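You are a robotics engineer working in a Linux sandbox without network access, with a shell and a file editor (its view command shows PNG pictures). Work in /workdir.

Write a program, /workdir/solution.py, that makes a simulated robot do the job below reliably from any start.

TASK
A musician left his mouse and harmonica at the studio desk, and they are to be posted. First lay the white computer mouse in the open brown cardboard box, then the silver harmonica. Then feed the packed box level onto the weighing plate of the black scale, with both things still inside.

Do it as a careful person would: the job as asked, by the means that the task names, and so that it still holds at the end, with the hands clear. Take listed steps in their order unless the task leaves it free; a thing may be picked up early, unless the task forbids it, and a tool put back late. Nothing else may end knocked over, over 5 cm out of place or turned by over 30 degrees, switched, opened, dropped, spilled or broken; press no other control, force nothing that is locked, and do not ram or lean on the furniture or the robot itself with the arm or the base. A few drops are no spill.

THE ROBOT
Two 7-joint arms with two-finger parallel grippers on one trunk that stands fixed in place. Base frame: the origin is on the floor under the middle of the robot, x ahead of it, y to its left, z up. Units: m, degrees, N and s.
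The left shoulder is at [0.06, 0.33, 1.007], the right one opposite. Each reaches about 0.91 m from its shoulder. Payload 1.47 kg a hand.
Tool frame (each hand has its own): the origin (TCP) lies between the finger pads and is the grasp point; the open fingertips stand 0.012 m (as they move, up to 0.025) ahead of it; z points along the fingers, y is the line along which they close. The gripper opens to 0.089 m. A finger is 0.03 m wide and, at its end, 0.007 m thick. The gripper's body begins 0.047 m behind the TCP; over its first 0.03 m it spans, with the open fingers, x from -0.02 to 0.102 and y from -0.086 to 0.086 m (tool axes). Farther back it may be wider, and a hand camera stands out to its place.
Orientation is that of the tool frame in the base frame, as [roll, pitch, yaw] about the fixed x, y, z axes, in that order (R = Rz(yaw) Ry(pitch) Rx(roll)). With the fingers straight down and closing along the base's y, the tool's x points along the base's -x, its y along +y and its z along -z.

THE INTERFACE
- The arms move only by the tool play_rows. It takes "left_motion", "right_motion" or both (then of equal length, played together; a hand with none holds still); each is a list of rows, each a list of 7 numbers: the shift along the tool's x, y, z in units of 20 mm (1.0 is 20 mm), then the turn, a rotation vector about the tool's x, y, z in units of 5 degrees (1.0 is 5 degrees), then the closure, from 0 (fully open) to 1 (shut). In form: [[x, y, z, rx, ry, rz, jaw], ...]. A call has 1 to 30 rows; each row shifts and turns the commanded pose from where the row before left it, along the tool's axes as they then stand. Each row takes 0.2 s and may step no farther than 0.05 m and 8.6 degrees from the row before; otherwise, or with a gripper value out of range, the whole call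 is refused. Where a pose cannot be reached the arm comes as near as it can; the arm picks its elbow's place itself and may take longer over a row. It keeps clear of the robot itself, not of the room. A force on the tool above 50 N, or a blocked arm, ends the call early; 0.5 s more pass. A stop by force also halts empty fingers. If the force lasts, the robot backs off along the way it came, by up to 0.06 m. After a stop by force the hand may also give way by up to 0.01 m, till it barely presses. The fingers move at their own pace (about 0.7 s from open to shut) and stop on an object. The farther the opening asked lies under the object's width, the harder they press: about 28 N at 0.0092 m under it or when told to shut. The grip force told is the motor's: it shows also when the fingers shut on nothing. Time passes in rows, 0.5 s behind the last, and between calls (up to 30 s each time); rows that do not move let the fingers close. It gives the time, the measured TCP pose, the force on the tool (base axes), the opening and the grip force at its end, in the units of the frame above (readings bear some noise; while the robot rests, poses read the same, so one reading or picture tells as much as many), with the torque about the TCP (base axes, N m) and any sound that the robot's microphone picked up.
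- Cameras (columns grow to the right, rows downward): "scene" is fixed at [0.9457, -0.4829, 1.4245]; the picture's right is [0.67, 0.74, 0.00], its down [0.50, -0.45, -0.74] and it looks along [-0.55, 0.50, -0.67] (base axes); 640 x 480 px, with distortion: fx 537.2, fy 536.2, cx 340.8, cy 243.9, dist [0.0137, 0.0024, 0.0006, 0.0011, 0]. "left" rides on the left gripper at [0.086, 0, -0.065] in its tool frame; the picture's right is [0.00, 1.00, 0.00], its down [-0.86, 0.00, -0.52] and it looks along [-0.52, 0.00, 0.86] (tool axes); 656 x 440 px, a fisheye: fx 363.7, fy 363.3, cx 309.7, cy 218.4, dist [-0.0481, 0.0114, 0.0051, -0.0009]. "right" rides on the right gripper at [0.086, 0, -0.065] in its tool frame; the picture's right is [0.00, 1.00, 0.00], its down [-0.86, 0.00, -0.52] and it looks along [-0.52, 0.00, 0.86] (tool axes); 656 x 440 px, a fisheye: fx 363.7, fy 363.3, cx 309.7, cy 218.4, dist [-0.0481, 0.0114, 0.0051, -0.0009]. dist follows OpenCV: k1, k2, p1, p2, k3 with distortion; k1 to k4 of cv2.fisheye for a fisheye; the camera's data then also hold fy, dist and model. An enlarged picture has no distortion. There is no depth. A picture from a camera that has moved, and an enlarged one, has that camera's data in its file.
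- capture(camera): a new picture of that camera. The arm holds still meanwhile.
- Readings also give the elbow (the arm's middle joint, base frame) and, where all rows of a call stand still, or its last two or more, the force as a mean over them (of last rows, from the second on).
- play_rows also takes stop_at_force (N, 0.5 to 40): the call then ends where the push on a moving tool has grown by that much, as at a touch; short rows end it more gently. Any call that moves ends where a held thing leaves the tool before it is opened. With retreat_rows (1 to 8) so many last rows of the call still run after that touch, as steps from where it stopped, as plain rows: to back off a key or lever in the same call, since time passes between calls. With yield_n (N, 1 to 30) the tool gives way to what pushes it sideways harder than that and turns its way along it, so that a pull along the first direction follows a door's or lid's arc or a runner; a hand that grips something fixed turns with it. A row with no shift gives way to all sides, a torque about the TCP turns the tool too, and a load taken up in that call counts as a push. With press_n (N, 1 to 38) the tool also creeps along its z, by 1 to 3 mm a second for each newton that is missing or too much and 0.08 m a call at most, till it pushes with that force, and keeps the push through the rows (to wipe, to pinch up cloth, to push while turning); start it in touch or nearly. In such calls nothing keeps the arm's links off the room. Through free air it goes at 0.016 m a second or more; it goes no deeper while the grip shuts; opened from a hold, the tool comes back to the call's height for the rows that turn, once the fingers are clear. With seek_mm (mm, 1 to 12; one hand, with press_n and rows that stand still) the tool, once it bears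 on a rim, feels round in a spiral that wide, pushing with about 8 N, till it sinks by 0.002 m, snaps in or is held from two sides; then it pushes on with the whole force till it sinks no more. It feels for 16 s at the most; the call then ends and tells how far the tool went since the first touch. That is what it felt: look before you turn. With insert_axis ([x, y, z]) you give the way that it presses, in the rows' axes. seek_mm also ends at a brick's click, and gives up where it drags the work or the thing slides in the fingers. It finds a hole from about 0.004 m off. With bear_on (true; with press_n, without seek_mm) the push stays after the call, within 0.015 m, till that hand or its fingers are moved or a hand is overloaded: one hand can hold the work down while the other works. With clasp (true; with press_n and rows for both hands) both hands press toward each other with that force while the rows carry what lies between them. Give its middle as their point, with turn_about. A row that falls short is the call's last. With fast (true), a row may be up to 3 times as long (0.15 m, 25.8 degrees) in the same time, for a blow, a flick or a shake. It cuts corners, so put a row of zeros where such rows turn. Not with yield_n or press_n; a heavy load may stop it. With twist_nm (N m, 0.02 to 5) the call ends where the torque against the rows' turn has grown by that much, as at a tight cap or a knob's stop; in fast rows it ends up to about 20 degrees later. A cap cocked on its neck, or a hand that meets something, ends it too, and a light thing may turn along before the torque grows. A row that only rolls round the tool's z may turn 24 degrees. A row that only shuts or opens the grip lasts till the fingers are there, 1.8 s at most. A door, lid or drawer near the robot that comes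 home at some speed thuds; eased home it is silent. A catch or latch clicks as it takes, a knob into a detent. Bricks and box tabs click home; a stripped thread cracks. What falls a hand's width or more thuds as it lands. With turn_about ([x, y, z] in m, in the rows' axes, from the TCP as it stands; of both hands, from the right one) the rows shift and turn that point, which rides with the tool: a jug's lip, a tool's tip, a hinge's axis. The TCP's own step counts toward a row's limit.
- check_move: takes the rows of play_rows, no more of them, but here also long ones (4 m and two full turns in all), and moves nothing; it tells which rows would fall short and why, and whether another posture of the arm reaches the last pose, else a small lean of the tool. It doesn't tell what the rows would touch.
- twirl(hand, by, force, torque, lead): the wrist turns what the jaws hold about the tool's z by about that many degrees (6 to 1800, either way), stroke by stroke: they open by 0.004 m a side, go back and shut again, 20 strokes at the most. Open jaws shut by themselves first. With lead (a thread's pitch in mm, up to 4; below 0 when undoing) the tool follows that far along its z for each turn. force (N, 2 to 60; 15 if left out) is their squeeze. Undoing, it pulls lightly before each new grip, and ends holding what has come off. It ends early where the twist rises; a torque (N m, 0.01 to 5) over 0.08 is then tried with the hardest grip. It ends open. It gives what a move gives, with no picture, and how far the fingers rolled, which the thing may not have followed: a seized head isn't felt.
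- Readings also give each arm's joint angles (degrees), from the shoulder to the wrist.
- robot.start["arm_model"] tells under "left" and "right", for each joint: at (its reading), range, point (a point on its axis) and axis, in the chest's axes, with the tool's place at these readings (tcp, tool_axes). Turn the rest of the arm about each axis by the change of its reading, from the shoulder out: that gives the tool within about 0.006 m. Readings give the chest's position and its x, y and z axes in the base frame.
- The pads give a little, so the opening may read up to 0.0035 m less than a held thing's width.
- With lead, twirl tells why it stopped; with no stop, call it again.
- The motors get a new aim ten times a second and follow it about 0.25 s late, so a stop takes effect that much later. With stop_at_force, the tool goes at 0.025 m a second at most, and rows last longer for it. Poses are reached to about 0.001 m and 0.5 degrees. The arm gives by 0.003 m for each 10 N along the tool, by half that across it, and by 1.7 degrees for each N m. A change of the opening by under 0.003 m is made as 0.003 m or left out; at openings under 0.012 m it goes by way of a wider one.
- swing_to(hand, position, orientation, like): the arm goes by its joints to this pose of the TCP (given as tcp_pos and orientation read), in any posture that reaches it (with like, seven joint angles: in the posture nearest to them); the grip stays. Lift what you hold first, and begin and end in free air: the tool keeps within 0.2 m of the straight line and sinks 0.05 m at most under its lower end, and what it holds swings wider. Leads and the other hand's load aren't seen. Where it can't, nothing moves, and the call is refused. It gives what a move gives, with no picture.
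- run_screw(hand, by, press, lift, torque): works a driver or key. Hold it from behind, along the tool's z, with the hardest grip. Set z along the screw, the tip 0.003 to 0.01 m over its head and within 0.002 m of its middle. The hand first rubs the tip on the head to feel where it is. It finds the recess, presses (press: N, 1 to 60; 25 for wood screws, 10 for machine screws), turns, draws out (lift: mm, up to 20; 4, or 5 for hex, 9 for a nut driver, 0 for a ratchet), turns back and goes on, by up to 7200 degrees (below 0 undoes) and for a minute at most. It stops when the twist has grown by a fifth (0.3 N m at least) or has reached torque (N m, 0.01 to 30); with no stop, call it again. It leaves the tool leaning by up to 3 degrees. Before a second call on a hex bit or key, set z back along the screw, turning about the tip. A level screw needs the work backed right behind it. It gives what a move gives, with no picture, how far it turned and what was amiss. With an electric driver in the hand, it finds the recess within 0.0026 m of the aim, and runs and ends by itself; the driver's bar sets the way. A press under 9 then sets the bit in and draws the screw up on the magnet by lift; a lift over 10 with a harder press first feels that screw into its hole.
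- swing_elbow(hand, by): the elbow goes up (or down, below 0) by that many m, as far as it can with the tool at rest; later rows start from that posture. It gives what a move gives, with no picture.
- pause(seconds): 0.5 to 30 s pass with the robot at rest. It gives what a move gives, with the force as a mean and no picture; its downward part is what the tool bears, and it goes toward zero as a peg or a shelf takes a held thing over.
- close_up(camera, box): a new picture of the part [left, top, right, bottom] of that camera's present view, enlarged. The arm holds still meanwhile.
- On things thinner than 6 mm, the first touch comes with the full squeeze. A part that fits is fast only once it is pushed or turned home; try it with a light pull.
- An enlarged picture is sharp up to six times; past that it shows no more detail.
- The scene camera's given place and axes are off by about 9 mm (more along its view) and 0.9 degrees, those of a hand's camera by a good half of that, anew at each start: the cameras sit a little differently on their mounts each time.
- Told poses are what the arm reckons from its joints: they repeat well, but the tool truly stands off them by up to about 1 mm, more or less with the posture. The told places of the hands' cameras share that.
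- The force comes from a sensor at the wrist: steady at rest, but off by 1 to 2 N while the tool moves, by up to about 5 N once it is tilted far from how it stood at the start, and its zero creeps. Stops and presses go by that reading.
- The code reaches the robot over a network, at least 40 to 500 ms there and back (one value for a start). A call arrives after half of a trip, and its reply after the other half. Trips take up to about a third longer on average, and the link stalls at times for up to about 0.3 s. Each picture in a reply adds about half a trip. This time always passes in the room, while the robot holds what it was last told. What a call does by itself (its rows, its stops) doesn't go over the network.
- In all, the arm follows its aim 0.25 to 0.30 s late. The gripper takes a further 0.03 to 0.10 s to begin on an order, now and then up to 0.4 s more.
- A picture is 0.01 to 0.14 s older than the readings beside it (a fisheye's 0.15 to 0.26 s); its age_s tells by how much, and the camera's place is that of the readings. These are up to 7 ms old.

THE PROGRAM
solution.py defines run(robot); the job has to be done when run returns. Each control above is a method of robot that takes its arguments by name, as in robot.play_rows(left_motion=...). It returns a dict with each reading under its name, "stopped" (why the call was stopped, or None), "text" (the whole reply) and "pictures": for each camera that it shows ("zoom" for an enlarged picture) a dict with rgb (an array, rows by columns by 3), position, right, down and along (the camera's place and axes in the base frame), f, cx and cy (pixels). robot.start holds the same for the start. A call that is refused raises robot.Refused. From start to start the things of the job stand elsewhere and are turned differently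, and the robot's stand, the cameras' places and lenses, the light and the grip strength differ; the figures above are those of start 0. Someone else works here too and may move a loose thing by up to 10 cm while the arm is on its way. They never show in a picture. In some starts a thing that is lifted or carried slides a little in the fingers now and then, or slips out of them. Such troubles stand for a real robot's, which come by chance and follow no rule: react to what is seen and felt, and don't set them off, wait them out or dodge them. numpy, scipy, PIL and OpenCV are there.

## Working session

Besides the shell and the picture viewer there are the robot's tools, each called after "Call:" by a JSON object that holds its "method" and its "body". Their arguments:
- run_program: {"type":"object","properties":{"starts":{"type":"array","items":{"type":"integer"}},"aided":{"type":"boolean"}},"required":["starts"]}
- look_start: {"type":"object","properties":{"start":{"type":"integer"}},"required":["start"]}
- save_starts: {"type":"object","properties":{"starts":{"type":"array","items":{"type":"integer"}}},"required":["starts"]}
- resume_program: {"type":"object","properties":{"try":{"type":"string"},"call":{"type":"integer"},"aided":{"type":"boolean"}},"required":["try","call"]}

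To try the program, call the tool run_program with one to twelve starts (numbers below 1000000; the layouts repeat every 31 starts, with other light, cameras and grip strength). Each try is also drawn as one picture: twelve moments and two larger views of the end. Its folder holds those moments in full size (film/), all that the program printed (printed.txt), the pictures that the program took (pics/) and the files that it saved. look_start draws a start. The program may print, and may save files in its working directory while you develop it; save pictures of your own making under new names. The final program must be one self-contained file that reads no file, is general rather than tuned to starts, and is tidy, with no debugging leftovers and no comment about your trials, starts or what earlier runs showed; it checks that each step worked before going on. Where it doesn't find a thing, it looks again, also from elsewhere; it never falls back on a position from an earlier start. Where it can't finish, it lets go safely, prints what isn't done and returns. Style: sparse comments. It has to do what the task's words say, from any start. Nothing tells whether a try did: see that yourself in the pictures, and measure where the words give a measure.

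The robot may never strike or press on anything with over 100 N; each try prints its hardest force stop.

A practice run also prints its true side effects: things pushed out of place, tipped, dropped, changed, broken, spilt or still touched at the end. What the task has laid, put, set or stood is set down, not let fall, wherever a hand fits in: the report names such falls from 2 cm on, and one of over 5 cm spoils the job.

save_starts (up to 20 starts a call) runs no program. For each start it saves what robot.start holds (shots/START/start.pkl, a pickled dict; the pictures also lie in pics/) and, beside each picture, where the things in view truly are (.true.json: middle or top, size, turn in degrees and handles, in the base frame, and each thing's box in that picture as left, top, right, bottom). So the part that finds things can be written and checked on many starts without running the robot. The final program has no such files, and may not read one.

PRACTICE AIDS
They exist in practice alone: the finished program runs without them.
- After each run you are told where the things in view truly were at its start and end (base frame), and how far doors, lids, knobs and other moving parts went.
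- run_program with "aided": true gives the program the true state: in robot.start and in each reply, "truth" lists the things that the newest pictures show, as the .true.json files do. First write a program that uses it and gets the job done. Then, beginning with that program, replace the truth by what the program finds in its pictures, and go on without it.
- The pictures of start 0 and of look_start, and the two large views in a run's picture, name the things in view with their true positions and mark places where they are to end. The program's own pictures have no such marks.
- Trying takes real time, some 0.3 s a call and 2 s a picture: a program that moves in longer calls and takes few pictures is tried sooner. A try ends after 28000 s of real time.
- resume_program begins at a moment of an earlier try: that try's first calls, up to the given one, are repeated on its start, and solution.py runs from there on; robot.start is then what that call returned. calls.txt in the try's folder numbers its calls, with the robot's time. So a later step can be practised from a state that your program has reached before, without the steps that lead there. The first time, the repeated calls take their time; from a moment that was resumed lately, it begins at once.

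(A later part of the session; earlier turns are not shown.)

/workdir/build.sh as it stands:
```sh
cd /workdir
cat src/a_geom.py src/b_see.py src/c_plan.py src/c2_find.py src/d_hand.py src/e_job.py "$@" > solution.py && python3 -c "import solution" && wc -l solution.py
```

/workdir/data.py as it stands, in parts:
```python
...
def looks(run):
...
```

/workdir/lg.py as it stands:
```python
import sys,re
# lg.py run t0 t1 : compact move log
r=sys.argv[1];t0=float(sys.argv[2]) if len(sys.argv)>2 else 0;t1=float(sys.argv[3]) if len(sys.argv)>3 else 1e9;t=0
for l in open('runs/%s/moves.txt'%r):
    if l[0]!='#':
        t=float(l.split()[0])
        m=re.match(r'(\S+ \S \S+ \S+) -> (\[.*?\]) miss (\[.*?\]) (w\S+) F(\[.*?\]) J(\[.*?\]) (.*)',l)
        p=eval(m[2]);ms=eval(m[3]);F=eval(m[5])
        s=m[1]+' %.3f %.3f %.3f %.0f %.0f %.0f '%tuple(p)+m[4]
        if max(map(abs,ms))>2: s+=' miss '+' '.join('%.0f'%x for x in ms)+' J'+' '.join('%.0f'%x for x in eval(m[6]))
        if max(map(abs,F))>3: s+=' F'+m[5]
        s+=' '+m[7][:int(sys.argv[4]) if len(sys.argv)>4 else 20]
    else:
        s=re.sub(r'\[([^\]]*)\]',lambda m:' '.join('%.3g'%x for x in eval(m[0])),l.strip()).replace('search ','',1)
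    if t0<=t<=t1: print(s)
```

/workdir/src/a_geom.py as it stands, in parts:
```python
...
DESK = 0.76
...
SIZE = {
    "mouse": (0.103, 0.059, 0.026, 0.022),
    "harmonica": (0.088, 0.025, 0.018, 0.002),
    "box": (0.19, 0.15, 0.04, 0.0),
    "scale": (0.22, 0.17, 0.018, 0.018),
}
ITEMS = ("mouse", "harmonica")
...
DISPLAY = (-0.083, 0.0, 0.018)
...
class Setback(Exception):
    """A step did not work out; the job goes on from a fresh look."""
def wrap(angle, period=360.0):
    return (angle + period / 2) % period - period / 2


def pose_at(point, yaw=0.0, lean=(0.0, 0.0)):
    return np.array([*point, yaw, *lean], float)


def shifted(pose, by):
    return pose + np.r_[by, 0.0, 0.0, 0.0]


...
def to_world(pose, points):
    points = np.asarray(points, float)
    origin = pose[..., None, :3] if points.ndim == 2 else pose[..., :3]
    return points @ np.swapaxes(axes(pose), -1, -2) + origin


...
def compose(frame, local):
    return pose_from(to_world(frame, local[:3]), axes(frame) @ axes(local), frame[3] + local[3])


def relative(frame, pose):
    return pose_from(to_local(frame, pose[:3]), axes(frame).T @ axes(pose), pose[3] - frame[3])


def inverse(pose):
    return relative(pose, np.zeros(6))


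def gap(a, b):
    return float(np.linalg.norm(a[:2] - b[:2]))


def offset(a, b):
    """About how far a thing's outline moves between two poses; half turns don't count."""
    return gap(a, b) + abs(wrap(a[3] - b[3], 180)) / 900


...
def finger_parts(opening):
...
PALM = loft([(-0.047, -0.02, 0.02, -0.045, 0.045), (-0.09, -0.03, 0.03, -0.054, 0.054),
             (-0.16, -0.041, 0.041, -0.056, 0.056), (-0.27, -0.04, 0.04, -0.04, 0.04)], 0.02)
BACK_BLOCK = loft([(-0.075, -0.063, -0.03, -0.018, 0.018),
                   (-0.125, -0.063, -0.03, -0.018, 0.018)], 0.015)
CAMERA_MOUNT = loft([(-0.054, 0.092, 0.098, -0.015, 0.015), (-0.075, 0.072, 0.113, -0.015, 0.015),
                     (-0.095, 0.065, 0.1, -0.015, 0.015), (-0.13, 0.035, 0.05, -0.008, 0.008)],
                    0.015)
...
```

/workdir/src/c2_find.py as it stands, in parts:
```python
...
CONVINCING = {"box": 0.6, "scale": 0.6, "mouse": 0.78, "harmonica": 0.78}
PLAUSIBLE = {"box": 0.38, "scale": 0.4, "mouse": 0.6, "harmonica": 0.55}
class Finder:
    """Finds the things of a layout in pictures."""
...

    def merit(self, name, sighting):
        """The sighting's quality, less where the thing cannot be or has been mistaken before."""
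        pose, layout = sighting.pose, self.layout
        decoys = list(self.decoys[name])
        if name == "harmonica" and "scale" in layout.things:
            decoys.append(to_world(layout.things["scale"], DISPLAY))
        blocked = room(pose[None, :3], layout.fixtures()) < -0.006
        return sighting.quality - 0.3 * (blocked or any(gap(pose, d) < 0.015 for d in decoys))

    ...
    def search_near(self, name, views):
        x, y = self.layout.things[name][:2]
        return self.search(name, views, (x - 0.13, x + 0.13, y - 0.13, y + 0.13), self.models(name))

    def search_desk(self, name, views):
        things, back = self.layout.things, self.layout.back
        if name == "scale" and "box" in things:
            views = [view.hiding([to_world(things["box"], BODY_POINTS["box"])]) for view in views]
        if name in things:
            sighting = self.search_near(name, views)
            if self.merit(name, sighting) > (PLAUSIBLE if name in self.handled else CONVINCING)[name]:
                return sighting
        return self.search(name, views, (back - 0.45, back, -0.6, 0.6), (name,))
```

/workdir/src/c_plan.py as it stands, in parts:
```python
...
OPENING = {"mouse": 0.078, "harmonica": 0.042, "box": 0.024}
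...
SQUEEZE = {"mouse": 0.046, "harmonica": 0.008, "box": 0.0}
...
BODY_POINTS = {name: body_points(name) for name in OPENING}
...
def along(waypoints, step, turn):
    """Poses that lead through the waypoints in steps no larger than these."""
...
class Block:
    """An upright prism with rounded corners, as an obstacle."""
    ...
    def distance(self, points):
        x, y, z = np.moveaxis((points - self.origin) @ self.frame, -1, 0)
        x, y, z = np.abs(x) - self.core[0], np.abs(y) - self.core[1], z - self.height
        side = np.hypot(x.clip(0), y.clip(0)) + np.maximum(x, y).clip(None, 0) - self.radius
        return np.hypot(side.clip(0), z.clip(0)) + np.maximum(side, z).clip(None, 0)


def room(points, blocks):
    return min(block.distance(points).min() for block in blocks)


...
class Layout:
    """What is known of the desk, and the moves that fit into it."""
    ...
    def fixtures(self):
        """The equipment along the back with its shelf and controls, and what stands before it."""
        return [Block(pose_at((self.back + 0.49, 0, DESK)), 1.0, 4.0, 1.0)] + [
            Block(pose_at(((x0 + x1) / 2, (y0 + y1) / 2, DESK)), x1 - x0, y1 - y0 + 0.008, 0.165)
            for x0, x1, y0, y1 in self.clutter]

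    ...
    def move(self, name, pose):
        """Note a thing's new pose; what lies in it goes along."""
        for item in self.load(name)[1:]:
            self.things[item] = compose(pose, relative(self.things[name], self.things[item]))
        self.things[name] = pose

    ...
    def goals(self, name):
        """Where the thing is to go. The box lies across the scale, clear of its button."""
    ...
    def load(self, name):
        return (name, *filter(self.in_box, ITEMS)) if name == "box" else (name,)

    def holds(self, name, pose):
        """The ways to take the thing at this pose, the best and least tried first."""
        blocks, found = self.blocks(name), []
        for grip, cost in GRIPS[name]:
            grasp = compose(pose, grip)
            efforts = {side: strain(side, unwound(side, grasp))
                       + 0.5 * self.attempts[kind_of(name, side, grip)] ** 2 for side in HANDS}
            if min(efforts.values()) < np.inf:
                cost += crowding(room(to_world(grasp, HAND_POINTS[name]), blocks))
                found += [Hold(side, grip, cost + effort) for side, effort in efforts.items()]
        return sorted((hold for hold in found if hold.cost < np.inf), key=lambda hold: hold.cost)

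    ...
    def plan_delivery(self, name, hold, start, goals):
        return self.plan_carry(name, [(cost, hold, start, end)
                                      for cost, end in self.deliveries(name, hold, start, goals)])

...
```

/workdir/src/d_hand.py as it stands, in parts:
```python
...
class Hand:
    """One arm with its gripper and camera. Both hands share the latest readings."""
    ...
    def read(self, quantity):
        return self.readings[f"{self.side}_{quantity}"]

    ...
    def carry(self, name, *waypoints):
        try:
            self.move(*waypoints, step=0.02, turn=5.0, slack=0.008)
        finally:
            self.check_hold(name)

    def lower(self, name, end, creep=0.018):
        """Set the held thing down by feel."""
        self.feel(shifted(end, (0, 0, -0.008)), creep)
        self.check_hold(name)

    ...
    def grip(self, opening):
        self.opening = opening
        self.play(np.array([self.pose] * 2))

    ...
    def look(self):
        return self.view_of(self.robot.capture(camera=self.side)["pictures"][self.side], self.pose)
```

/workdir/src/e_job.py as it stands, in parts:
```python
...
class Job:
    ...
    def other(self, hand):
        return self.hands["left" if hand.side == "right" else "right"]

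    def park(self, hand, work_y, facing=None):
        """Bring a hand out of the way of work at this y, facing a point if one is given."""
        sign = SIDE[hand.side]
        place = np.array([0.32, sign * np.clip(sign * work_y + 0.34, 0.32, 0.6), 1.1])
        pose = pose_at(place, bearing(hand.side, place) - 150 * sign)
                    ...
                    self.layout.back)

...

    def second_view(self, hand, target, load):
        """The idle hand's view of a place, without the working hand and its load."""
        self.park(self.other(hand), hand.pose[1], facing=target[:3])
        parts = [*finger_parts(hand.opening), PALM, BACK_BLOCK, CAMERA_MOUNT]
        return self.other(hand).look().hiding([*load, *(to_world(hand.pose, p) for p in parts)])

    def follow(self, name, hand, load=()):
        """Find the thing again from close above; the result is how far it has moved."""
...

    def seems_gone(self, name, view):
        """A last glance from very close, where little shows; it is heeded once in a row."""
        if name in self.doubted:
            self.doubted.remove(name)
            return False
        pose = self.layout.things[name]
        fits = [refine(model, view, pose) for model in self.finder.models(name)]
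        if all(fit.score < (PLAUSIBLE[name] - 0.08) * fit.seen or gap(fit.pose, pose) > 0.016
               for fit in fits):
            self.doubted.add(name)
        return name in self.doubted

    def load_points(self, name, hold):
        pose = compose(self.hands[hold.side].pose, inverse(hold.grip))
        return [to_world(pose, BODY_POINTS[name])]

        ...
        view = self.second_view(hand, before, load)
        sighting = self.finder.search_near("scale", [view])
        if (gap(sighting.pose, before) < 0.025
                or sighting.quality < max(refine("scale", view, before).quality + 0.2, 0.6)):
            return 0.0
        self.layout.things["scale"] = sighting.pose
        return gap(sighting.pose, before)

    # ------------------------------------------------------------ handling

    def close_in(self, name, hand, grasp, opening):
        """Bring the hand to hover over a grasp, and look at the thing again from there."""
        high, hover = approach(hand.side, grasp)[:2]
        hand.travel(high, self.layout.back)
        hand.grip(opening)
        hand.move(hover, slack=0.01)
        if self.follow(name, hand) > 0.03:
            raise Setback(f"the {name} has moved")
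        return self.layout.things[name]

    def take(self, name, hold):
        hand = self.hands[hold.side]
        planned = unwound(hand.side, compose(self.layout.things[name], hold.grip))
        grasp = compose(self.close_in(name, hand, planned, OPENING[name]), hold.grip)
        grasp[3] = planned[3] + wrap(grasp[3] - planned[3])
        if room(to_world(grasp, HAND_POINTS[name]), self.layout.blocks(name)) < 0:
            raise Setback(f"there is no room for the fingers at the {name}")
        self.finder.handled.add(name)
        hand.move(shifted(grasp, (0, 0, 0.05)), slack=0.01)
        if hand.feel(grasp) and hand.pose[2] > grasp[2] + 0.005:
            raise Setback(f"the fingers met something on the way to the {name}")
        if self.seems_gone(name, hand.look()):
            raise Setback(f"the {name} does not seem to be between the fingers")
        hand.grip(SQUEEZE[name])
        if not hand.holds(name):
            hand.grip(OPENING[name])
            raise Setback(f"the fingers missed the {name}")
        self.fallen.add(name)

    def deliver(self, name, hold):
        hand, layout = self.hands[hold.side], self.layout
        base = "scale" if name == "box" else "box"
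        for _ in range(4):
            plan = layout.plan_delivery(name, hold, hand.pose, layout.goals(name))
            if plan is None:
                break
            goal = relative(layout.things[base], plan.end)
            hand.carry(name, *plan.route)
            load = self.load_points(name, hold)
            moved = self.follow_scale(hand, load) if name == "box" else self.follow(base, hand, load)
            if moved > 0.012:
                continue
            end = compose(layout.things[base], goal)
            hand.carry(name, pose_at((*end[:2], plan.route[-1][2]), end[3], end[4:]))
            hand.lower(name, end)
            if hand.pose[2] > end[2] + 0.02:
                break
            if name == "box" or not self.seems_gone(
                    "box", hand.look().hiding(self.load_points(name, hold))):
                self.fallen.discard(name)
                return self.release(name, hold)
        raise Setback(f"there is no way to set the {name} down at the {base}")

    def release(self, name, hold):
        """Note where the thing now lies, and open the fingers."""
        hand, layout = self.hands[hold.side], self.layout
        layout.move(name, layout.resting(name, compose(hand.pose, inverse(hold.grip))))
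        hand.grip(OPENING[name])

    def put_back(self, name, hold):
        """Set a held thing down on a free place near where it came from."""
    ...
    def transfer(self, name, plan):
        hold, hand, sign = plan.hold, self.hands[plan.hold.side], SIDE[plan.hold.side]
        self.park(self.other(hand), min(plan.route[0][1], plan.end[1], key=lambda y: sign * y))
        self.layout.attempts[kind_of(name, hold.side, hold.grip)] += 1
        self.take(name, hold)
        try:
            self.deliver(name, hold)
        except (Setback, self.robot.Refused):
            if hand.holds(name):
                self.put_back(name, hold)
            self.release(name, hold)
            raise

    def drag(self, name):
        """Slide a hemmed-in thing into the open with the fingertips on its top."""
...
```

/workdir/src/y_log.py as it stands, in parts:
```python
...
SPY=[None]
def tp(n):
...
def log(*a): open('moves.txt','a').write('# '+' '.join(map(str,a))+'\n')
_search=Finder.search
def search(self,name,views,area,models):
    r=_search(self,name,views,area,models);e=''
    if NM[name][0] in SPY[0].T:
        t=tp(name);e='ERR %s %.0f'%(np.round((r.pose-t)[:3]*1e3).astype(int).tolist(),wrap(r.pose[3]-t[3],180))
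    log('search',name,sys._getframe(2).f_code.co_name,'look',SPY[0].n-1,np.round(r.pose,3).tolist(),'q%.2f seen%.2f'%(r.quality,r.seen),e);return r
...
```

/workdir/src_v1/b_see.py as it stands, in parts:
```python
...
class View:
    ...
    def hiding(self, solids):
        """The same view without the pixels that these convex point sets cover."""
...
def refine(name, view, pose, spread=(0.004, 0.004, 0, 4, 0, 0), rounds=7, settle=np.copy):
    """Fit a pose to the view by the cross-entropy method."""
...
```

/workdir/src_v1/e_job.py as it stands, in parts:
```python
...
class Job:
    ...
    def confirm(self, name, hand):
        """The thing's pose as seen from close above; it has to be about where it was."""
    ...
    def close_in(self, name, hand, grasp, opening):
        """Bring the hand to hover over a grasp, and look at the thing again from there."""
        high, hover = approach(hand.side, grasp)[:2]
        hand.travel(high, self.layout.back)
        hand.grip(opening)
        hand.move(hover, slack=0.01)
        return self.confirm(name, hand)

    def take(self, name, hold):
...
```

```bash
cd /workdir && grep -H "moved\|not where\|between" runs/00*/printed.txt | head; python3 - <<'E'
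import glob,pickle,numpy as np
for r in sorted(glob.glob('runs/00[6-9]_*')+glob.glob('runs/01*')):
    if '008' in r: continue
    ds=[pickle.load(open(f,'rb')) for f in sorted(glob.glob(r+'/look*.pkl'))]
    for a,b in zip(ds,ds[1:]):
        for n in('computer mouse','harmonica','mailing box','kitchen scale'):
            if n in a['truth'] and n in b['truth']:
                p,q=np.array(a['truth'][n]['centre']),np.array(b['truth'][n]['centre'])
                if np.linalg.norm(p-q)>.012 and a['tags'][0]!='take' and b['tags'][0] not in('follow_box','second_view','deliver') and a['tags'][0] not in('follow_box','second_view','deliver'):
                    print(r[5:],n,a['tags'][:2],b['tags'][:2],a['t'],b['t'],np.round(q-p,3),b['truth'][n]['yaw']-a['truth'][n]['yaw'],np.round(a['pose'][:3]-p,2),np.round(b['pose'][:3]-p,2))
E
```

```text
runs/007_start14/printed.txt:Looking again: harmonica moved 0.075.
006_start1 computer mouse ['confirm', 'take'] ['has_moved', 'deliver'] 41.0 47.9 [-0.039 -0.274  0.053] -73.0 [-0.   -0.    0.02] [-0.04 -0.27  0.07]
006_start1 computer mouse ['has_moved', 'deliver'] ['has_moved', 'deliver'] 47.9 54.4 [ 0.     0.001 -0.053] 0.0 [-0.    0.    0.01] [-0.    0.   -0.04]
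006_start1 harmonica ['confirm', 'take'] ['has_moved', 'deliver'] 86.0 92.2 [-0.255  0.112  0.051] 22.0 [-0.    0.    0.02] [-0.26  0.11  0.07]
006_start1 harmonica ['has_moved', 'deliver'] ['has_moved', 'deliver'] 92.2 98.3 [-0.001  0.001 -0.048] 0.0 [-0.    0.    0.02] [-0.    0.   -0.03]
006_start1 computer mouse ['confirm', 'take'] ['has_moved', 'deliver'] 130.2 136.4 [ 0.04  -0.225  0.039] 61.0 [0.06 0.03 0.02] [ 0.04 -0.16  0.06]
006_start1 harmonica ['confirm', 'take'] ['has_moved', 'deliver'] 130.2 136.4 [ 0.101 -0.26   0.039] 60.0 [0.12 0.07 0.02] [ 0.1  -0.12  0.06]
006_start1 mailing box ['confirm', 'take'] ['has_moved', 'deliver'] 130.2 136.4 [ 0.064 -0.239  0.039] 61.0 [0.08 0.04 0.01] [ 0.07 -0.14  0.05]
006_start1 computer mouse ['has_moved', 'deliver'] ['has_moved', 'deliver'] 136.4 140.8 [ 0.001  0.    -0.021] 0.0 [0.   0.07 0.02] [ 0.    0.07 -0.  ]
006_start1 harmonica ['has_moved', 'deliver'] ['has_moved', 'deliver'] 136.4 140.8 [ 0.    -0.001 -0.021] 0.0 [0.   0.14 0.02] [0.   0.14 0.  ]
006_start1 mailing box ['has_moved', 'deliver'] ['has_moved', 'deliver'] 136.4 140.8 [ 0.001  0.    -0.021] 0.0 [0.   0.1  0.01] [ 0.    0.09 -0.01]
006_start2 computer mouse ['confirm', 'take'] ['has_moved', 'deliver'] 28.9 35.0 [-0.034 -0.259  0.053] -28.0 [-0.   -0.    0.01] [-0.04 -0.26  0.07]
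006_start2 computer mouse ['has_moved', 'deliver'] ['has_moved', 'deliver'] 35.0 41.3 [ 0.    -0.001 -0.053] 0.0 [-0.    0.    0.01] [-0.    0.   -0.04]
006_start2 harmonica ['confirm', 'take'] ['has_moved', 'deliver'] 74.1 79.4 [-0.164  0.05   0.052] 43.0 [-0.    0.    0.02] [-0.17  0.05  0.07]
006_start2 harmonica ['has_moved', 'deliver'] ['has_moved', 'deliver'] 79.4 85.5 [ 0.     0.    -0.049] 0.0 [-0.    0.    0.02] [-0.    0.   -0.03]
006_start2 computer mouse ['confirm', 'take'] ['has_moved', 'deliver'] 117.3 123.2 [ 0.04  -0.238  0.038] 15.0 [-0.03 -0.11  0.02] [ 0.04 -0.36  0.06]
006_start2 harmonica ['confirm', 'take'] ['has_moved', 'deliver'] 117.3 123.2 [ 0.059 -0.24   0.039] 15.0 [-0.02 -0.05  0.02] [ 0.06 -0.29  0.06]
006_start2 mailing box ['confirm', 'take'] ['has_moved', 'deliver'] 117.3 123.2 [ 0.047 -0.239  0.038] 16.0 [-0.03 -0.09  0.01] [ 0.05 -0.33  0.05]
006_start2 computer mouse ['has_moved', 'deliver'] ['has_moved', 'deliver'] 123.2 127.2 [-0.001  0.001 -0.02 ] 1.0 [-0.   -0.12  0.02] [-0.   -0.12 -0.  ]
006_start2 harmonica ['has_moved', 'deliver'] ['has_moved', 'deliver'] 123.2 127.2 [-0.001  0.    -0.021] 1.0 [-0.   -0.05  0.02] [-0.   -0.05  0.  ]
006_start2 mailing box ['has_moved', 'deliver'] ['has_moved', 'deliver'] 123.2 127.2 [-0.001  0.    -0.02 ] 0.0 [-0.   -0.09  0.02] [-0.   -0.09 -0.01]
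007_start0 computer mouse ['confirm', 'take'] ['has_moved', 'deliver'] 58.2 63.0 [-0.006 -0.164  0.052] -7.0 [-0.   -0.    0.01] [-0.01 -0.16  0.07]
007_start0 computer mouse ['has_moved', 'deliver'] ['has_moved', 'deliver'] 63.0 68.7 [ 0.001  0.001 -0.052] 0.0 [-0.   -0.    0.02] [-0.    0.   -0.04]
007_start0 harmonica ['confirm', 'take'] ['has_moved', 'deliver'] 96.2 103.6 [-0.154  0.082  0.05 ] -83.0 [-0.   -0.01  0.02] [-0.16  0.08  0.08]
007_start0 harmonica ['has_moved', 'deliver'] ['has_moved', 'deliver'] 103.6 109.0 [ 0.     0.002 -0.047] 0.0 [-0.01 -0.    0.03] [-0.01  0.   -0.02]
007_start0 computer mouse ['confirm', 'take'] ['has_moved', 'deliver'] 138.7 144.8 [ 0.01  -0.334  0.039] -6.0 [ 0.01 -0.12  0.02] [ 0.01 -0.46  0.06]
007_start0 harmonica ['confirm', 'take'] ['has_moved', 'deliver'] 138.7 144.8 [ 0.003 -0.335  0.039] -5.0 [ 0.   -0.05  0.02] [ 0.   -0.38  0.06]
007_start0 mailing box ['confirm', 'take'] ['has_moved', 'deliver'] 138.7 144.8 [ 0.007 -0.334  0.039] -5.0 [ 0.01 -0.09  0.01] [ 0.01 -0.43  0.05]
007_start0 computer mouse ['has_moved', 'deliver'] ['has_moved', 'deliver'] 144.8 148.4 [ 0.     0.    -0.021] 0.0 [-0.   -0.12  0.02] [-0.   -0.12 -0.  ]
007_start0 harmonica ['has_moved', 'deliver'] ['has_moved', 'deliver'] 144.8 148.4 [ 0.     0.    -0.021] 0.0 [ 0.   -0.05  0.02] [ 0.   -0.05  0.  ]
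007_start0 mailing box ['has_moved', 'deliver'] ['has_moved', 'deliver'] 144.8 148.4 [ 0.    -0.001 -0.021] 0.0 [ 0.   -0.09  0.01] [ 0.   -0.09 -0.01]
007_start12 computer mouse ['confirm', 'take'] ['has_moved', 'deliver'] 27.3 32.7 [ 0.003 -0.28   0.052] -16.0 [-0.    0.    0.01] [ 0.   -0.28  0.07]
007_start12 computer mouse ['has_moved', 'deliver'] ['has_moved', 'deliver'] 32.7 38.5 [ 0.     0.    -0.052] -1.0 [-0.    0.    0.01] [-0.    0.   -0.04]
007_start12 harmonica ['confirm', 'close_in'] ['look_from', 'survey'] 63.0 80.5 [ 0.001 -0.042  0.   ] -6.0 [ 0.   -0.01  0.13] [-0.22 -0.12  0.35]
007_start12 harmonica ['confirm', 'take'] ['has_moved', 'deliver'] 95.7 100.3 [-0.145 -0.031  0.053] 23.0 [0.   0.   0.02] [-0.14 -0.03  0.07]
007_start12 harmonica ['has_moved', 'deliver'] ['has_moved', 'deliver'] 100.3 105.9 [ 0.002 -0.001 -0.05 ] 0.0 [0.   0.   0.02] [ 0.   -0.   -0.03]
007_start12 computer mouse ['confirm', 'take'] ['has_moved', 'deliver'] 128.8 133.7 [ 0.002 -0.218  0.039] 4.0 [-0.08 -0.05  0.02] [-0.07 -0.27  0.06]
007_start12 harmonica ['confirm', 'take'] ['has_moved', 'deliver'] 128.8 133.7 [ 0.008 -0.218  0.039] 4.0 [-0.07  0.03  0.02] [-0.07 -0.2   0.06]
007_start12 mailing box ['confirm', 'take'] ['has_moved', 'deliver'] 128.8 133.7 [ 0.004 -0.218  0.039] 4.0 [-0.07 -0.02  0.01] [-0.07 -0.24  0.05]
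007_start12 computer mouse ['has_moved', 'deliver'] ['has_moved', 'deliver'] 133.7 137.6 [ 0.001  0.001 -0.021] 0.0 [-0.08 -0.05  0.02] [-0.07 -0.05 -0.  ]
007_start12 harmonica ['has_moved', 'deliver'] ['has_moved', 'deliver'] 133.7 137.6 [ 0.001  0.001 -0.021] 0.0 [-0.08  0.02  0.02] [-0.08  0.02  0.  ]
007_start12 mailing box ['has_moved', 'deliver'] ['has_moved', 'deliver'] 133.7 137.6 [ 0.001  0.    -0.021] 0.0 [-0.07 -0.02  0.01] [-0.07 -0.02 -0.01]
007_start14 computer mouse ['confirm', 'take'] ['has_moved', 'deliver'] 27.9 35.1 [-0.033 -0.252  0.053] 66.0 [ 0.   -0.    0.01] [-0.03 -0.25  0.06]
007_start14 computer mouse ['has_moved', 'deliver'] ['has_moved', 'deliver'] 35.1 41.3 [ 0.     0.    -0.053] 0.0 [-0.    0.    0.01] [-0.    0.   -0.04]
007_start14 harmonica ['confirm', 'close_in'] ['confirm', 'take'] 70.7 75.7 [ 0.014 -0.074  0.   ] 0.0 [ 0.02 -0.02  0.11] [ 0.02 -0.02  0.02]
007_start14 harmonica ['confirm', 'take'] ['has_moved', 'deliver'] 105.8 112.1 [-0.226  0.124  0.053] -70.0 [-0.    0.    0.02] [-0.23  0.12  0.07]
007_start14 harmonica ['has_moved', 'deliver'] ['has_moved', 'deliver'] 112.1 118.1 [-0.001 -0.001 -0.05 ] 0.0 [-0.    0.    0.02] [-0.   -0.   -0.03]
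007_start14 computer mouse ['confirm', 'take'] ['has_moved', 'deliver'] 144.5 150.7 [ 0.033 -0.302  0.039] -79.0 [-0.12  0.03  0.02] [ 0.04 -0.18  0.06]
007_start14 harmonica ['confirm', 'take'] ['has_moved', 'deliver'] 144.5 150.7 [ 0.105 -0.244  0.04 ] 281.0 [-0.05  0.01  0.02] [ 0.11 -0.2   0.06]
007_start14 mailing box ['confirm', 'take'] ['has_moved', 'deliver'] 144.5 150.7 [ 0.061 -0.28   0.039] -78.0 [-0.09  0.02  0.01] [ 0.06 -0.19  0.05]
007_start14 computer mouse ['has_moved', 'deliver'] ['has_moved', 'deliver'] 150.7 154.8 [ 0.003  0.001 -0.021] 1.0 [0.   0.12 0.02] [ 0.    0.12 -0.  ]
007_start14 harmonica ['has_moved', 'deliver'] ['has_moved', 'deliver'] 150.7 154.8 [ 0.002  0.001 -0.022] 1.0 [0.   0.05 0.02] [ 0.    0.05 -0.  ]
007_start14 mailing box ['has_moved', 'deliver'] ['has_moved', 'deliver'] 150.7 154.8 [ 0.002  0.001 -0.021] 0.0 [0.   0.09 0.01] [ 0.    0.09 -0.01]
007_start17 computer mouse ['confirm', 'take'] ['has_moved', 'deliver'] 28.9 34.8 [-0.013 -0.268  0.051] -41.0 [-0.   -0.    0.01] [-0.02 -0.27  0.07]
007_start17 computer mouse ['has_moved', 'deliver'] ['has_moved', 'deliver'] 34.8 41.0 [ 0.001 -0.001 -0.051] 0.0 [-0.    0.    0.02] [-0.    0.   -0.04]
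007_start17 harmonica ['confirm', 'close_in'] ['look_from', 'survey'] 73.2 96.5 [-0.043  0.     0.   ] 0.0 [-0.01 -0.01  0.13] [-0.29 -0.03  0.35]
007_start17 harmonica ['confirm', 'take'] ['has_moved', 'deliver'] 120.6 128.7 [-0.219  0.089  0.053] 94.0 [-0.   -0.    0.02] [-0.22  0.09  0.08]
007_start17 harmonica ['has_moved', 'deliver'] ['has_moved', 'deliver'] 128.7 134.6 [ 0.001  0.    -0.05 ] 0.0 [ 0.   -0.    0.02] [ 0.   -0.   -0.03]
007_start17 computer mouse ['confirm', 'take'] ['has_moved', 'deliver'] 165.9 171.7 [ 0.017 -0.228  0.038] 28.0 [-0.06 -0.11  0.02] [ 0.02 -0.35  0.06]
007_start17 harmonica ['confirm', 'take'] ['has_moved', 'deliver'] 165.9 171.7 [ 0.051 -0.237  0.039] -331.0 [-0.03 -0.04  0.02] [ 0.05 -0.29  0.06]
007_start17 mailing box ['confirm', 'take'] ['has_moved', 'deliver'] 165.9 171.7 [ 0.03  -0.232  0.039] 29.0 [-0.05 -0.08  0.01] [ 0.03 -0.33  0.05]
007_start17 computer mouse ['has_moved', 'deliver'] ['has_moved', 'deliver'] 171.7 175.9 [ 0.    -0.001 -0.02 ] 0.0 [-0.   -0.12  0.02] [-0.   -0.12 -0.  ]
007_start17 harmonica ['has_moved', 'deliver'] ['has_moved', 'deliver'] 171.7 175.9 [-0.001  0.    -0.021] 0.0 [-0.   -0.05  0.02] [-0.   -0.05  0.  ]
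007_start17 mailing box ['has_moved', 'deliver'] ['has_moved', 'deliver'] 171.7 175.9 [ 0.     0.    -0.021] 0.0 [-0.   -0.09  0.01] [-0.   -0.09 -0.01]
007_start18 computer mouse ['confirm', 'take'] ['has_moved', 'deliver'] 30.7 38.5 [-0.081 -0.305  0.054] 66.0 [-0.   -0.    0.01] [-0.08 -0.31  0.07]
007_start18 computer mouse ['has_moved', 'deliver'] ['has_moved', 'deliver'] 38.5 44.9 [-0.003 -0.003 -0.054] 1.0 [ 0.   -0.    0.01] [-0.   -0.   -0.04]
007_start18 harmonica ['confirm', 'take'] ['has_moved', 'deliver'] 78.8 85.2 [-0.202  0.067  0.052] 67.0 [-0.03 -0.01  0.02] [-0.21  0.04  0.08]
007_start18 harmonica ['has_moved', 'deliver'] ['has_moved', 'deliver'] 85.2 91.4 [ 0.    -0.001 -0.049] -1.0 [-0.01 -0.03  0.03] [-0.01 -0.03 -0.02]
007_start18 computer mouse ['confirm', 'take'] ['has_moved', 'deliver'] 124.5 131.9 [ 0.088 -0.244  0.037] 101.0 [ 0.12 -0.02  0.02] [ 0.09 -0.12  0.06]
007_start18 harmonica ['confirm', 'take'] ['has_moved', 'deliver'] 124.5 131.9 [ 0.018 -0.16   0.038] 102.0 [ 0.05 -0.01  0.02] [ 0.02 -0.11  0.06]
007_start18 mailing box ['confirm', 'take'] ['has_moved', 'deliver'] 124.5 131.9 [ 0.059 -0.213  0.038] 102.0 [ 0.09 -0.02  0.01] [ 0.06 -0.12  0.05]
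007_start18 computer mouse ['has_moved', 'deliver'] ['has_moved', 'deliver'] 131.9 136.0 [ 0.     0.    -0.019] 0.0 [-0.    0.12  0.02] [-0.    0.12 -0.  ]
007_start18 harmonica ['has_moved', 'deliver'] ['has_moved', 'deliver'] 131.9 136.0 [ 0.    0.   -0.02] 0.0 [-0.    0.05  0.02] [-0.    0.05  0.  ]
007_start18 mailing box ['has_moved', 'deliver'] ['has_moved', 'deliver'] 131.9 136.0 [ 0.    0.   -0.02] 0.0 [0.   0.09 0.02] [ 0.    0.09 -0.01]
007_start20 computer mouse ['confirm', 'take'] ['has_moved', 'deliver'] 27.9 34.0 [-0.039 -0.246  0.052] -66.0 [-0.   -0.    0.01] [-0.04 -0.24  0.07]
007_start20 computer mouse ['has_moved', 'deliver'] ['has_moved', 'deliver'] 34.0 40.2 [-0.001 -0.001 -0.052] -1.0 [-0.    0.    0.02] [-0.    0.   -0.04]
007_start20 harmonica ['confirm', 'take'] ['has_moved', 'deliver'] 67.8 74.6 [-0.297  0.056  0.051] -19.0 [-0.01  0.01  0.02] [-0.31  0.07  0.07]
007_start20 harmonica ['has_moved', 'deliver'] ['has_moved', 'deliver'] 74.6 80.6 [ 0.001  0.002 -0.048] 0.0 [-0.01  0.01  0.02] [-0.01  0.01 -0.03]
007_start20 computer mouse ['confirm', 'take'] ['has_moved', 'deliver'] 107.2 113.3 [ 0.044 -0.25   0.04 ] 55.0 [ 0.   -0.09  0.02] [ 0.12 -0.3   0.06]
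007_start20 harmonica ['confirm', 'take'] ['has_moved', 'deliver'] 107.2 113.3 [ 0.101 -0.282  0.04 ] 54.0 [ 0.06 -0.05  0.02] [ 0.17 -0.26  0.06]
007_start20 mailing box ['confirm', 'take'] ['has_moved', 'deliver'] 107.2 113.3 [ 0.065 -0.263  0.04 ] 55.0 [ 0.02 -0.07  0.01] [ 0.14 -0.29  0.05]
007_start20 computer mouse ['has_moved', 'deliver'] ['has_moved', 'deliver'] 113.3 117.5 [ 0.001 -0.002 -0.022] 0.0 [ 0.07 -0.05  0.02] [ 0.07 -0.05 -0.01]
007_start20 harmonica ['has_moved', 'deliver'] ['has_moved', 'deliver'] 113.3 117.5 [ 0.001 -0.002 -0.022] 1.0 [0.07 0.02 0.02] [ 0.08  0.02 -0.  ]
007_start20 mailing box ['has_moved', 'deliver'] ['has_moved', 'deliver'] 113.3 117.5 [ 0.002 -0.001 -0.022] 0.0 [ 0.07 -0.02  0.01] [ 0.08 -0.02 -0.01]
007_start23 computer mouse ['confirm', 'take'] ['has_moved', 'deliver'] 28.2 36.4 [-0.019 -0.283  0.051] 86.0 [0.   0.   0.01] [-0.02 -0.28  0.06]
007_start23 computer mouse ['has_moved', 'deliver'] ['has_moved', 'deliver'] 36.4 42.6 [ 0.002  0.    -0.051] 1.0 [-0.    0.    0.01] [ 0.    0.   -0.04]
007_start23 harmonica ['confirm', 'close_in'] ['look_from', 'survey'] 75.5 103.7 [-0.066 -0.067  0.   ] 14.0 [-0.01  0.03  0.12] [-0.3  -0.1   0.35]
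007_start23 harmonica ['confirm', 'take'] ['has_moved', 'deliver'] 127.8 140.0 [-0.246  0.218  0.051] 158.0 [-0.   -0.    0.02] [-0.24  0.22  0.08]
007_start23 harmonica ['has_moved', 'deliver'] ['has_moved', 'deliver'] 140.0 146.0 [ 0.     0.001 -0.048] 0.0 [0.   0.   0.02] [ 0.    0.   -0.02]
007_start23 computer mouse ['confirm', 'take'] ['has_moved', 'deliver'] 175.1 181.8 [ 0.021 -0.271  0.039] -99.0 [-0.04 -0.08  0.02] [-0.05 -0.22  0.06]
007_start23 harmonica ['confirm', 'take'] ['has_moved', 'deliver'] 175.1 181.8 [ 0.094 -0.186  0.039] -99.0 [ 0.03 -0.07  0.02] [ 0.02 -0.21  0.06]
007_start23 mailing box ['confirm', 'take'] ['has_moved', 'deliver'] 175.1 181.8 [ 0.049 -0.239  0.039] -99.0 [-0.01 -0.08  0.01] [-0.02 -0.21  0.05]
007_start23 computer mouse ['has_moved', 'deliver'] ['has_moved', 'deliver'] 181.8 185.9 [-0.001  0.    -0.021] 0.0 [-0.07  0.05  0.02] [-0.07  0.05 -0.  ]
007_start23 harmonica ['has_moved', 'deliver'] ['has_moved', 'deliver'] 181.8 185.9 [ 0.     0.    -0.021] 0.0 [-0.07 -0.02  0.02] [-0.07 -0.02  0.  ]
007_start23 mailing box ['has_moved', 'deliver'] ['has_moved', 'deliver'] 181.8 185.9 [-0.001  0.    -0.021] 0.0 [-0.07  0.02  0.01] [-0.07  0.02 -0.01]
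007_start26 computer mouse ['confirm', 'take'] ['has_moved', 'deliver'] 30.6 36.4 [-0.07  -0.319  0.052] 69.0 [0.   0.   0.01] [-0.07 -0.31  0.06]
007_start26 computer mouse ['has_moved', 'deliver'] ['has_moved', 'deliver'] 36.4 42.1 [-0.003 -0.005 -0.052] 0.0 [0.   0.01 0.01] [ 0.    0.01 -0.04]
007_start26 harmonica ['confirm', 'close_in'] ['look_from', 'survey'] 69.9 91.9 [-0.041 -0.018  0.   ] 0.0 [-0.    0.01  0.13] [-0.27  0.04  0.35]
007_start26 harmonica ['confirm', 'take'] ['look_from', 'survey'] 112.8 128.1 [-0.013  0.017  0.003] 4.0 [-0.   -0.    0.02] [-0.23  0.06  0.35]
007_start26 harmonica ['confirm', 'take'] ['has_moved', 'deliver'] 148.8 153.4 [-0.155  0.116  0.054] 20.0 [0.   0.   0.02] [-0.15  0.12  0.07]
007_start26 harmonica ['has_moved', 'deliver'] ['has_moved', 'deliver'] 153.4 158.9 [ 0.001  0.001 -0.051] 0.0 [ 0.   -0.    0.02] [ 0.    0.   -0.04]
007_start26 computer mouse ['confirm', 'take'] ['has_moved', 'deliver'] 185.6 191.4 [ 0.057 -0.175  0.037] -79.0 [0.04 0.09 0.02] [ 0.15 -0.2   0.06]
007_start26 harmonica ['confirm', 'take'] ['has_moved', 'deliver'] 185.6 191.4 [ 0.004 -0.252  0.038] -79.0 [-0.03  0.08  0.02] [ 0.08 -0.21  0.06]
007_start26 mailing box ['confirm', 'take'] ['has_moved', 'deliver'] 185.6 191.4 [ 0.045 -0.216  0.037] -80.0 [0.01 0.07 0.01] [ 0.12 -0.21  0.05]
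007_start26 computer mouse ['has_moved', 'deliver'] ['has_moved', 'deliver'] 191.4 194.8 [-0.001  0.    -0.019] 0.0 [ 0.09 -0.03  0.02] [ 0.09 -0.03  0.  ]
007_start26 harmonica ['has_moved', 'deliver'] ['has_moved', 'deliver'] 191.4 194.8 [-0.001 -0.001 -0.019] 0.0 [0.07 0.04 0.02] [0.07 0.04 0.  ]
007_start26 mailing box ['has_moved', 'deliver'] ['has_moved', 'deliver'] 191.4 194.8 [ 0.    -0.001 -0.019] 0.0 [0.07 0.   0.02] [ 0.07  0.   -0.  ]
007_start28 computer mouse ['confirm', 'take'] ['has_moved', 'deliver'] 28.1 33.1 [-0.062 -0.223  0.054] -21.0 [-0.   -0.    0.01] [-0.07 -0.22  0.07]
007_start28 computer mouse ['has_moved', 'deliver'] ['has_moved', 'deliver'] 33.1 38.9 [ 0.     0.    -0.054] -1.0 [-0.   -0.    0.01] [-0.    0.   -0.04]
007_start28 harmonica ['confirm', 'close_in'] ['look_from', 'survey'] 68.8 91.8 [-0.069  0.001  0.   ] 0.0 [-0.    0.01  0.13] [-0.28 -0.07  0.35]
007_start28 harmonica ['confirm', 'take'] ['has_moved', 'deliver'] 108.8 113.9 [-0.209  0.033  0.053] 313.0 [-0.   -0.    0.02] [-0.21  0.03  0.08]
007_start28 harmonica ['has_moved', 'deliver'] ['has_moved', 'deliver'] 113.9 119.3 [ 0.001 -0.001 -0.05 ] 0.0 [-0.   -0.    0.02] [-0.   -0.   -0.03]
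007_start28 computer mouse ['confirm', 'take'] ['has_moved', 'deliver'] 148.4 154.1 [ 0.067 -0.274  0.038] 9.0 [-0.02 -0.12  0.02] [ 0.06 -0.4   0.06]
007_start28 harmonica ['confirm', 'take'] ['has_moved', 'deliver'] 148.4 154.1 [ 0.079 -0.275  0.039] 9.0 [-0.01 -0.05  0.02] [ 0.08 -0.32  0.06]
007_start28 mailing box ['confirm', 'take'] ['has_moved', 'deliver'] 148.4 154.1 [ 0.071 -0.275  0.039] 10.0 [-0.02 -0.09  0.01] [ 0.07 -0.37  0.05]
007_start28 computer mouse ['has_moved', 'deliver'] ['has_moved', 'deliver'] 154.1 157.8 [ 0.     0.001 -0.02 ] 1.0 [-0.   -0.12  0.02] [-0.   -0.12 -0.  ]
007_start28 harmonica ['has_moved', 'deliver'] ['has_moved', 'deliver'] 154.1 157.8 [ 0.     0.001 -0.021] 1.0 [-0.   -0.05  0.02] [-0.   -0.05  0.  ]
007_start28 mailing box ['has_moved', 'deliver'] ['has_moved', 'deliver'] 154.1 157.8 [ 0.     0.002 -0.021] 0.0 [-0.   -0.09  0.02] [-0.   -0.09 -0.01]
007_start29 computer mouse ['confirm', 'take'] ['has_moved', 'deliver'] 30.1 35.6 [ 0.    -0.293  0.053] -18.0 [-0.    0.    0.01] [ 0.   -0.29  0.07]
007_start29 computer mouse ['has_moved', 'deliver'] ['has_moved', 'deliver'] 35.6 41.2 [-0.001 -0.001 -0.053] 0.0 [0.   0.   0.01] [-0.   -0.   -0.04]
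007_start29 harmonica ['confirm', 'take'] ['has_moved', 'deliver'] 69.5 80.0 [-0.198 -0.061  0.053] 133.0 [-0.01 -0.01  0.02] [-0.18 -0.06  0.08]
007_start29 harmonica ['has_moved', 'deliver'] ['has_moved', 'deliver'] 80.0 85.2 [ 0.001 -0.001 -0.05 ] 0.0 [ 0.01 -0.    0.02] [ 0.02 -0.   -0.03]
007_start29 computer mouse ['confirm', 'take'] ['has_moved', 'deliver'] 114.7 119.5 [ 0.004 -0.203  0.04 ] 7.0 [-0.08 -0.04  0.02] [-0.07 -0.25  0.06]
007_start29 harmonica ['confirm', 'take'] ['has_moved', 'deliver'] 114.7 119.5 [ 0.012 -0.203  0.041] -354.0 [-0.07  0.03  0.02] [-0.06 -0.18  0.06]
007_start29 mailing box ['confirm', 'take'] ['has_moved', 'deliver'] 114.7 119.5 [ 0.008 -0.203  0.04 ] 6.0 [-0.08 -0.02  0.01] [-0.07 -0.23  0.05]
007_start29 computer mouse ['has_moved', 'deliver'] ['has_moved', 'deliver'] 119.5 123.0 [ 0.     0.    -0.022] 0.0 [-0.07 -0.05  0.02] [-0.07 -0.05 -0.  ]
007_start29 harmonica ['has_moved', 'deliver'] ['has_moved', 'deliver'] 119.5 123.0 [ 0.     0.    -0.023] 1.0 [-0.07  0.02  0.02] [-0.08  0.02 -0.  ]
007_start29 mailing box ['has_moved', 'deliver'] ['has_moved', 'deliver'] 119.5 123.0 [-0.001  0.    -0.022] 0.0 [-0.07 -0.02  0.01] [-0.07 -0.03 -0.01]
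010_start43 harmonica ['confirm', 'close_in'] ['look_from', 'survey'] 124.1 141.6 [ 0.001 -0.045  0.   ] 0.0 [ 0.02 -0.02  0.13] [-0.21 -0.12  0.35]
010_start48 harmonica ['confirm', 'close_in'] ['look_from', 'survey'] 88.3 112.1 [-0.043  0.     0.   ] 0.0 [-0.02 -0.01  0.13] [-0.29 -0.02  0.35]
010_start54 harmonica ['confirm', 'close_in'] ['look_from', 'survey'] 104.2 133.5 [-0.063 -0.066  0.   ] 16.0 [-0.02  0.02  0.12] [-0.3  -0.1   0.35]
010_start57 harmonica ['confirm', 'close_in'] ['look_from', 'survey'] 115.3 138.8 [-0.038  0.015  0.   ] -8.0 [-0.01 -0.01  0.12] [-0.27  0.04  0.35]
010_start59 harmonica ['confirm', 'close_in'] ['look_from', 'survey'] 85.7 109.0 [-0.069  0.     0.   ] 0.0 [0.   0.01 0.13] [-0.28 -0.07  0.35]
```

```bash
cd /workdir && cat > ed.py <<'E'
def sub(f,a,b,n=1):
    f='src/'+f;s=open(f).read();assert s.count(a)>=1,(f,a);assert n!=1 or s.count(a)==1,(f,a,s.count(a));open(f,'w').write(s.replace(a,b))
def cut(f,a,b,new):
    f='src/'+f;s=open(f).read();i=s.index(a);j=s.index(b,i) if b else len(s);open(f,'w').write(s[:i]+new+s[j:])
E
python3 - <<'E'
from ed import *
f='c2_find.py'
cut(f,'    def merit(self','    def search(self','''    def handicap(self, name, pose):
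        """What counts against a place where the thing cannot be or has been mistaken before."""
        decoys, things = list(self.decoys[name]), self.layout.things
        if name == "harmonica" and "scale" in things:
            decoys.append(to_world(things["scale"], DISPLAY))
        blocked = room(pose[None, :3], self.layout.fixtures()) < -0.006
        return 0.3 * (blocked or any(gap(pose, decoy) < 0.015 for decoy in decoys))

    def merit(self, name, sighting):
        return sighting.quality - self.handicap(name, sighting.pose)

    def rank(self, name, model, view, sighting):
        """Steep views count for more, and a thing is presumed to lie flat and to stay put."""
        pose, known = sighting.pose, self.layout.things.get(name)
        stayed = known is not None and offset(pose, known) < 0.015
        slant = gap(view.position, pose) / (view.position[2] - DESK)
        return (sighting.score - self.handicap(name, pose) + 0.1 * stayed - 0.06 * slant
                - 0.25 * (model == "upturned"))

''')
cut(f,'        if name in things:\n            sighting = self.search_near',None,'''        near = self.search_near(name, views) if name in things else None
        if near and self.merit(name, near) > CONVINCING[name]:
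            return near
        far = self.search(name, views, (back - 0.45, back, -0.6, 0.6), (name,))
        stays = near and self.merit(name, near) > PLAUSIBLE[name]
        return near if stays and self.merit(name, far) <= CONVINCING[name] else far
''')
f='e_job.py'
cut(f,'    def second_view(','    def seems_gone','''    def confirm(self, name, hand, load=()):
        """The thing's pose as seen from close above; it has to be about where it was."""
        before = self.layout.things[name]
        sighting = self.finder.search_near(name, [hand.look().hiding(load)])
        if sighting.quality < PLAUSIBLE[name]:
            self.finder.rule_out(name)
            raise Setback(f"the {name} is not where it was")
        sighting.pose[3] = before[3] + wrap(sighting.pose[3] - before[3], 180)
        self.layout.move(name, sighting.pose)
        if offset(sighting.pose, before) > 0.025:
            raise Setback(f"the {name} has moved")
        return sighting.pose

''')
cut(f,'    def load_points','    # ------------------------------------------------------------ handling','''    def confirm_scale(self, hand, load):
        """The held box hides the scale, so the idle hand looks whether it has stayed put."""
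        before, watcher = self.layout.things["scale"], self.other(hand)
        self.park(watcher, hand.pose[1], facing=before[:3])
        parts = [*finger_parts(hand.opening), PALM, BACK_BLOCK, CAMERA_MOUNT]
        view = watcher.look().hiding([*load, *(to_world(hand.pose, part) for part in parts)])
        sighting = self.finder.search_near("scale", [view])
        if (gap(sighting.pose, before) > 0.025
                and sighting.quality > max(refine("scale", view, before).quality + 0.2, 0.6)):
            self.layout.move("scale", sighting.pose)
            raise Setback("the scale has moved")

''')
sub(f,'''        if self.follow(name, hand) > 0.03:
            raise Setback(f"the {name} has moved")
        return self.layout.things[name]
''','''        return self.confirm(name, hand)
''')
sub(f,'''            hand.grip(OPENING[name])
            raise Setback(f"the fingers missed the {name}")
''','''            hand.grip(OPENING[name])
            self.finder.rule_out(name)
            raise Setback(f"the fingers missed the {name}")
''')
cut(f,'        for _ in range(4):\n            plan = layout.plan_delivery','    def release','''        plan = layout.plan_delivery(name, hold, hand.pose, layout.goals(name))
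        if plan is None:
            raise Setback(f"there is no way to bring the {name} to the {base}")
        goal = relative(layout.things[base], plan.end)
        hand.carry(name, *plan.route)
        load = [to_world(compose(hand.pose, inverse(hold.grip)), BODY_POINTS[name])]
        if name == "box":
            self.confirm_scale(hand, load)
        else:
            self.confirm("box", hand, load)
        end = compose(layout.things[base], goal)
        hand.carry(name, pose_at((*end[:2], plan.route[-1][2]), end[3], end[4:]))
        hand.lower(name, end)
        if hand.pose[2] > end[2] + 0.02:
            raise Setback(f"the {name} came down on something")
        self.fallen.discard(name)

''')
sub(f,'''                self.put_back(name, hold)
            self.release(name, hold)
            raise
''','''                self.put_back(name, hold)
            raise
        finally:
            self.release(name, hold)
''')
sub('c2_find.py','''    def handicap(self''','''    def rule_out(self, name):
        if name in ITEMS:
            self.decoys[name].append(self.layout.things[name])

    def handicap(self''')
E
sh build.sh src/y_log.py
cat > t17.py <<'E'
# own-view box check: false alarms with a slightly wrong prior; misses with a moved box
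exec(open('data.py').read());exec(open('src/c2_find.py').read())
from multiprocessing import Pool
def one(r):
    out=[];rng=np.random.default_rng(len(r)+int(r[-1]))
    for d in looks(r):
        T=d['truth'];tag=d['tags'][0]
        if 'mailing box' not in d['fresh'] or T['mailing box']['tilt']>3: continue
        p=tp(T,'box');p[2]=DESK
        if tag=='follow_box' or d['tags'][:2]==['confirm','deliver']:
            n='mouse' if d['width']>.05 else 'harmonica';load=[to_world(tp(T,n),BODY_POINTS[n])]
        elif tag=='confirm' and abs(d['width']-.024)<.003: load=[]
        else: continue
        v=view(d).hiding(load);row=[r[5:],d['f'][-7:-4],tag]
        for dist in (.005,.04,.07):
            a=rng.uniform(0,6.28);L=Layout();L.back=2;L.things={'box':shifted(p,(dist*np.cos(a),dist*np.sin(a),0))};s=Finder(L).search_near('box',[v])
            row+=[offset(s.pose,L.things['box']),offset(s.pose,p),s.quality]
        out.append(row)
    return out
if __name__=='__main__':
    O=sum(Pool().map(one,sorted(glob.glob('runs/00[679]_*')+glob.glob('runs/01*_*'))),[]);A=np.array([o[3:] for o in O]);print(len(O))
    for o in O:
        if o[3]>.025 or o[4]>.01 or o[5]<.45: print('alarm?',o[:3],np.round(o[3:6],3))
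    for k in(3,6): print('missed',np.sum((A[:,k]<=.025)&(A[:,k+2]>.38)))
E
time python3 t17.py
```

```text
1288 solution.py
94
alarm? ['006_start1', '019', 'confirm'] [0.012 0.011 0.312]
alarm? ['007_start0', '023', 'confirm'] [0.008 0.004 0.415]
alarm? ['007_start12', '022', 'confirm'] [0.007 0.012 0.298]
alarm? ['007_start17', '022', 'confirm'] [0.011 0.006 0.42 ]
alarm? ['007_start18', '019', 'confirm'] [0.016 0.021 0.466]
alarm? ['007_start20', '019', 'confirm'] [0.005 0.005 0.283]
alarm? ['007_start23', '022', 'confirm'] [0.012 0.016 0.356]
alarm? ['007_start26', '025', 'confirm'] [0.002 0.005 0.409]
alarm? ['007_start26', '026', 'confirm'] [0.005 0.01  0.327]
missed 8
missed 1
real	0m46.202s
user	1m24.918s
sys	0m1.206s
```

```bash
cd /workdir && python3 - <<'E'
from ed import *
sub('c_plan.py','0.5 * self.attempts','0.3 * self.attempts')
E
cat > src/x_rim.py <<'E'

_carry=Hand.carry;LEFT={'mouse':1,'harmonica':1,'box':1};JOB=[None]
_init=Job.__init__
def init(s,r): _init(s,r);JOB[0]=s;s.rng=np.random.default_rng(int(np.sum(r.start['pictures']['left']['rgb'])))
Job.__init__=init
def carry(self,name,*w):
    J=JOB[0];f=sys._getframe(1)
    if LEFT[name] and f.f_code.co_name=='deliver' and len(w)>1:
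        LEFT[name]-=1;hold=f.f_locals['hold'];base='scale' if name=='box' else 'box'
        B=Block(J.layout.things[base],*SIZE[base][:2],1.);s=J.rng.uniform(-.018,.018) if name!='box' else J.rng.uniform(-.04,.06)
        P=along([self.pose,*w],.004,1.5);d=np.array([B.distance(compose(p,inverse(hold.grip))[None,:3])[0] for p in P])
        k=np.argmax(d<s) if (d<s).any() else len(P)-1
        _carry(self,name,w[0],P[k]);self.grip(.089 if name=='mouse' else .05);print('DROP',name,'%.3f'%s);self.opening=SQUEEZE[name]
        raise Setback('test drop')
    _carry(self,name,*w)
Hand.carry=carry
_survey=Job.survey
def survey(s):
    try: _survey(s)
    finally: log('TRUTH',{k[:3]:(t['centre'],t['yaw'],t.get('tilt')) for k,t in SPY[0].T.items() if k in('computer mouse','harmonica','mailing box')})
Job.survey=survey
E
sed -i "s/s=re.sub(r'\\\\\[/s=l.strip() if 'TRUTH' in l else re.sub(r'\\\\[/" lg.py; grep -n TRUTH lg.py | cut -c1-90; sh build.sh src/y_log.py src/x_rim.py
```

```text
14:        s=l.strip() if 'TRUTH' in l else re.sub(r'\[([^\]]*)\]',lambda m:' '.join('%.3g
1309 solution.py
```

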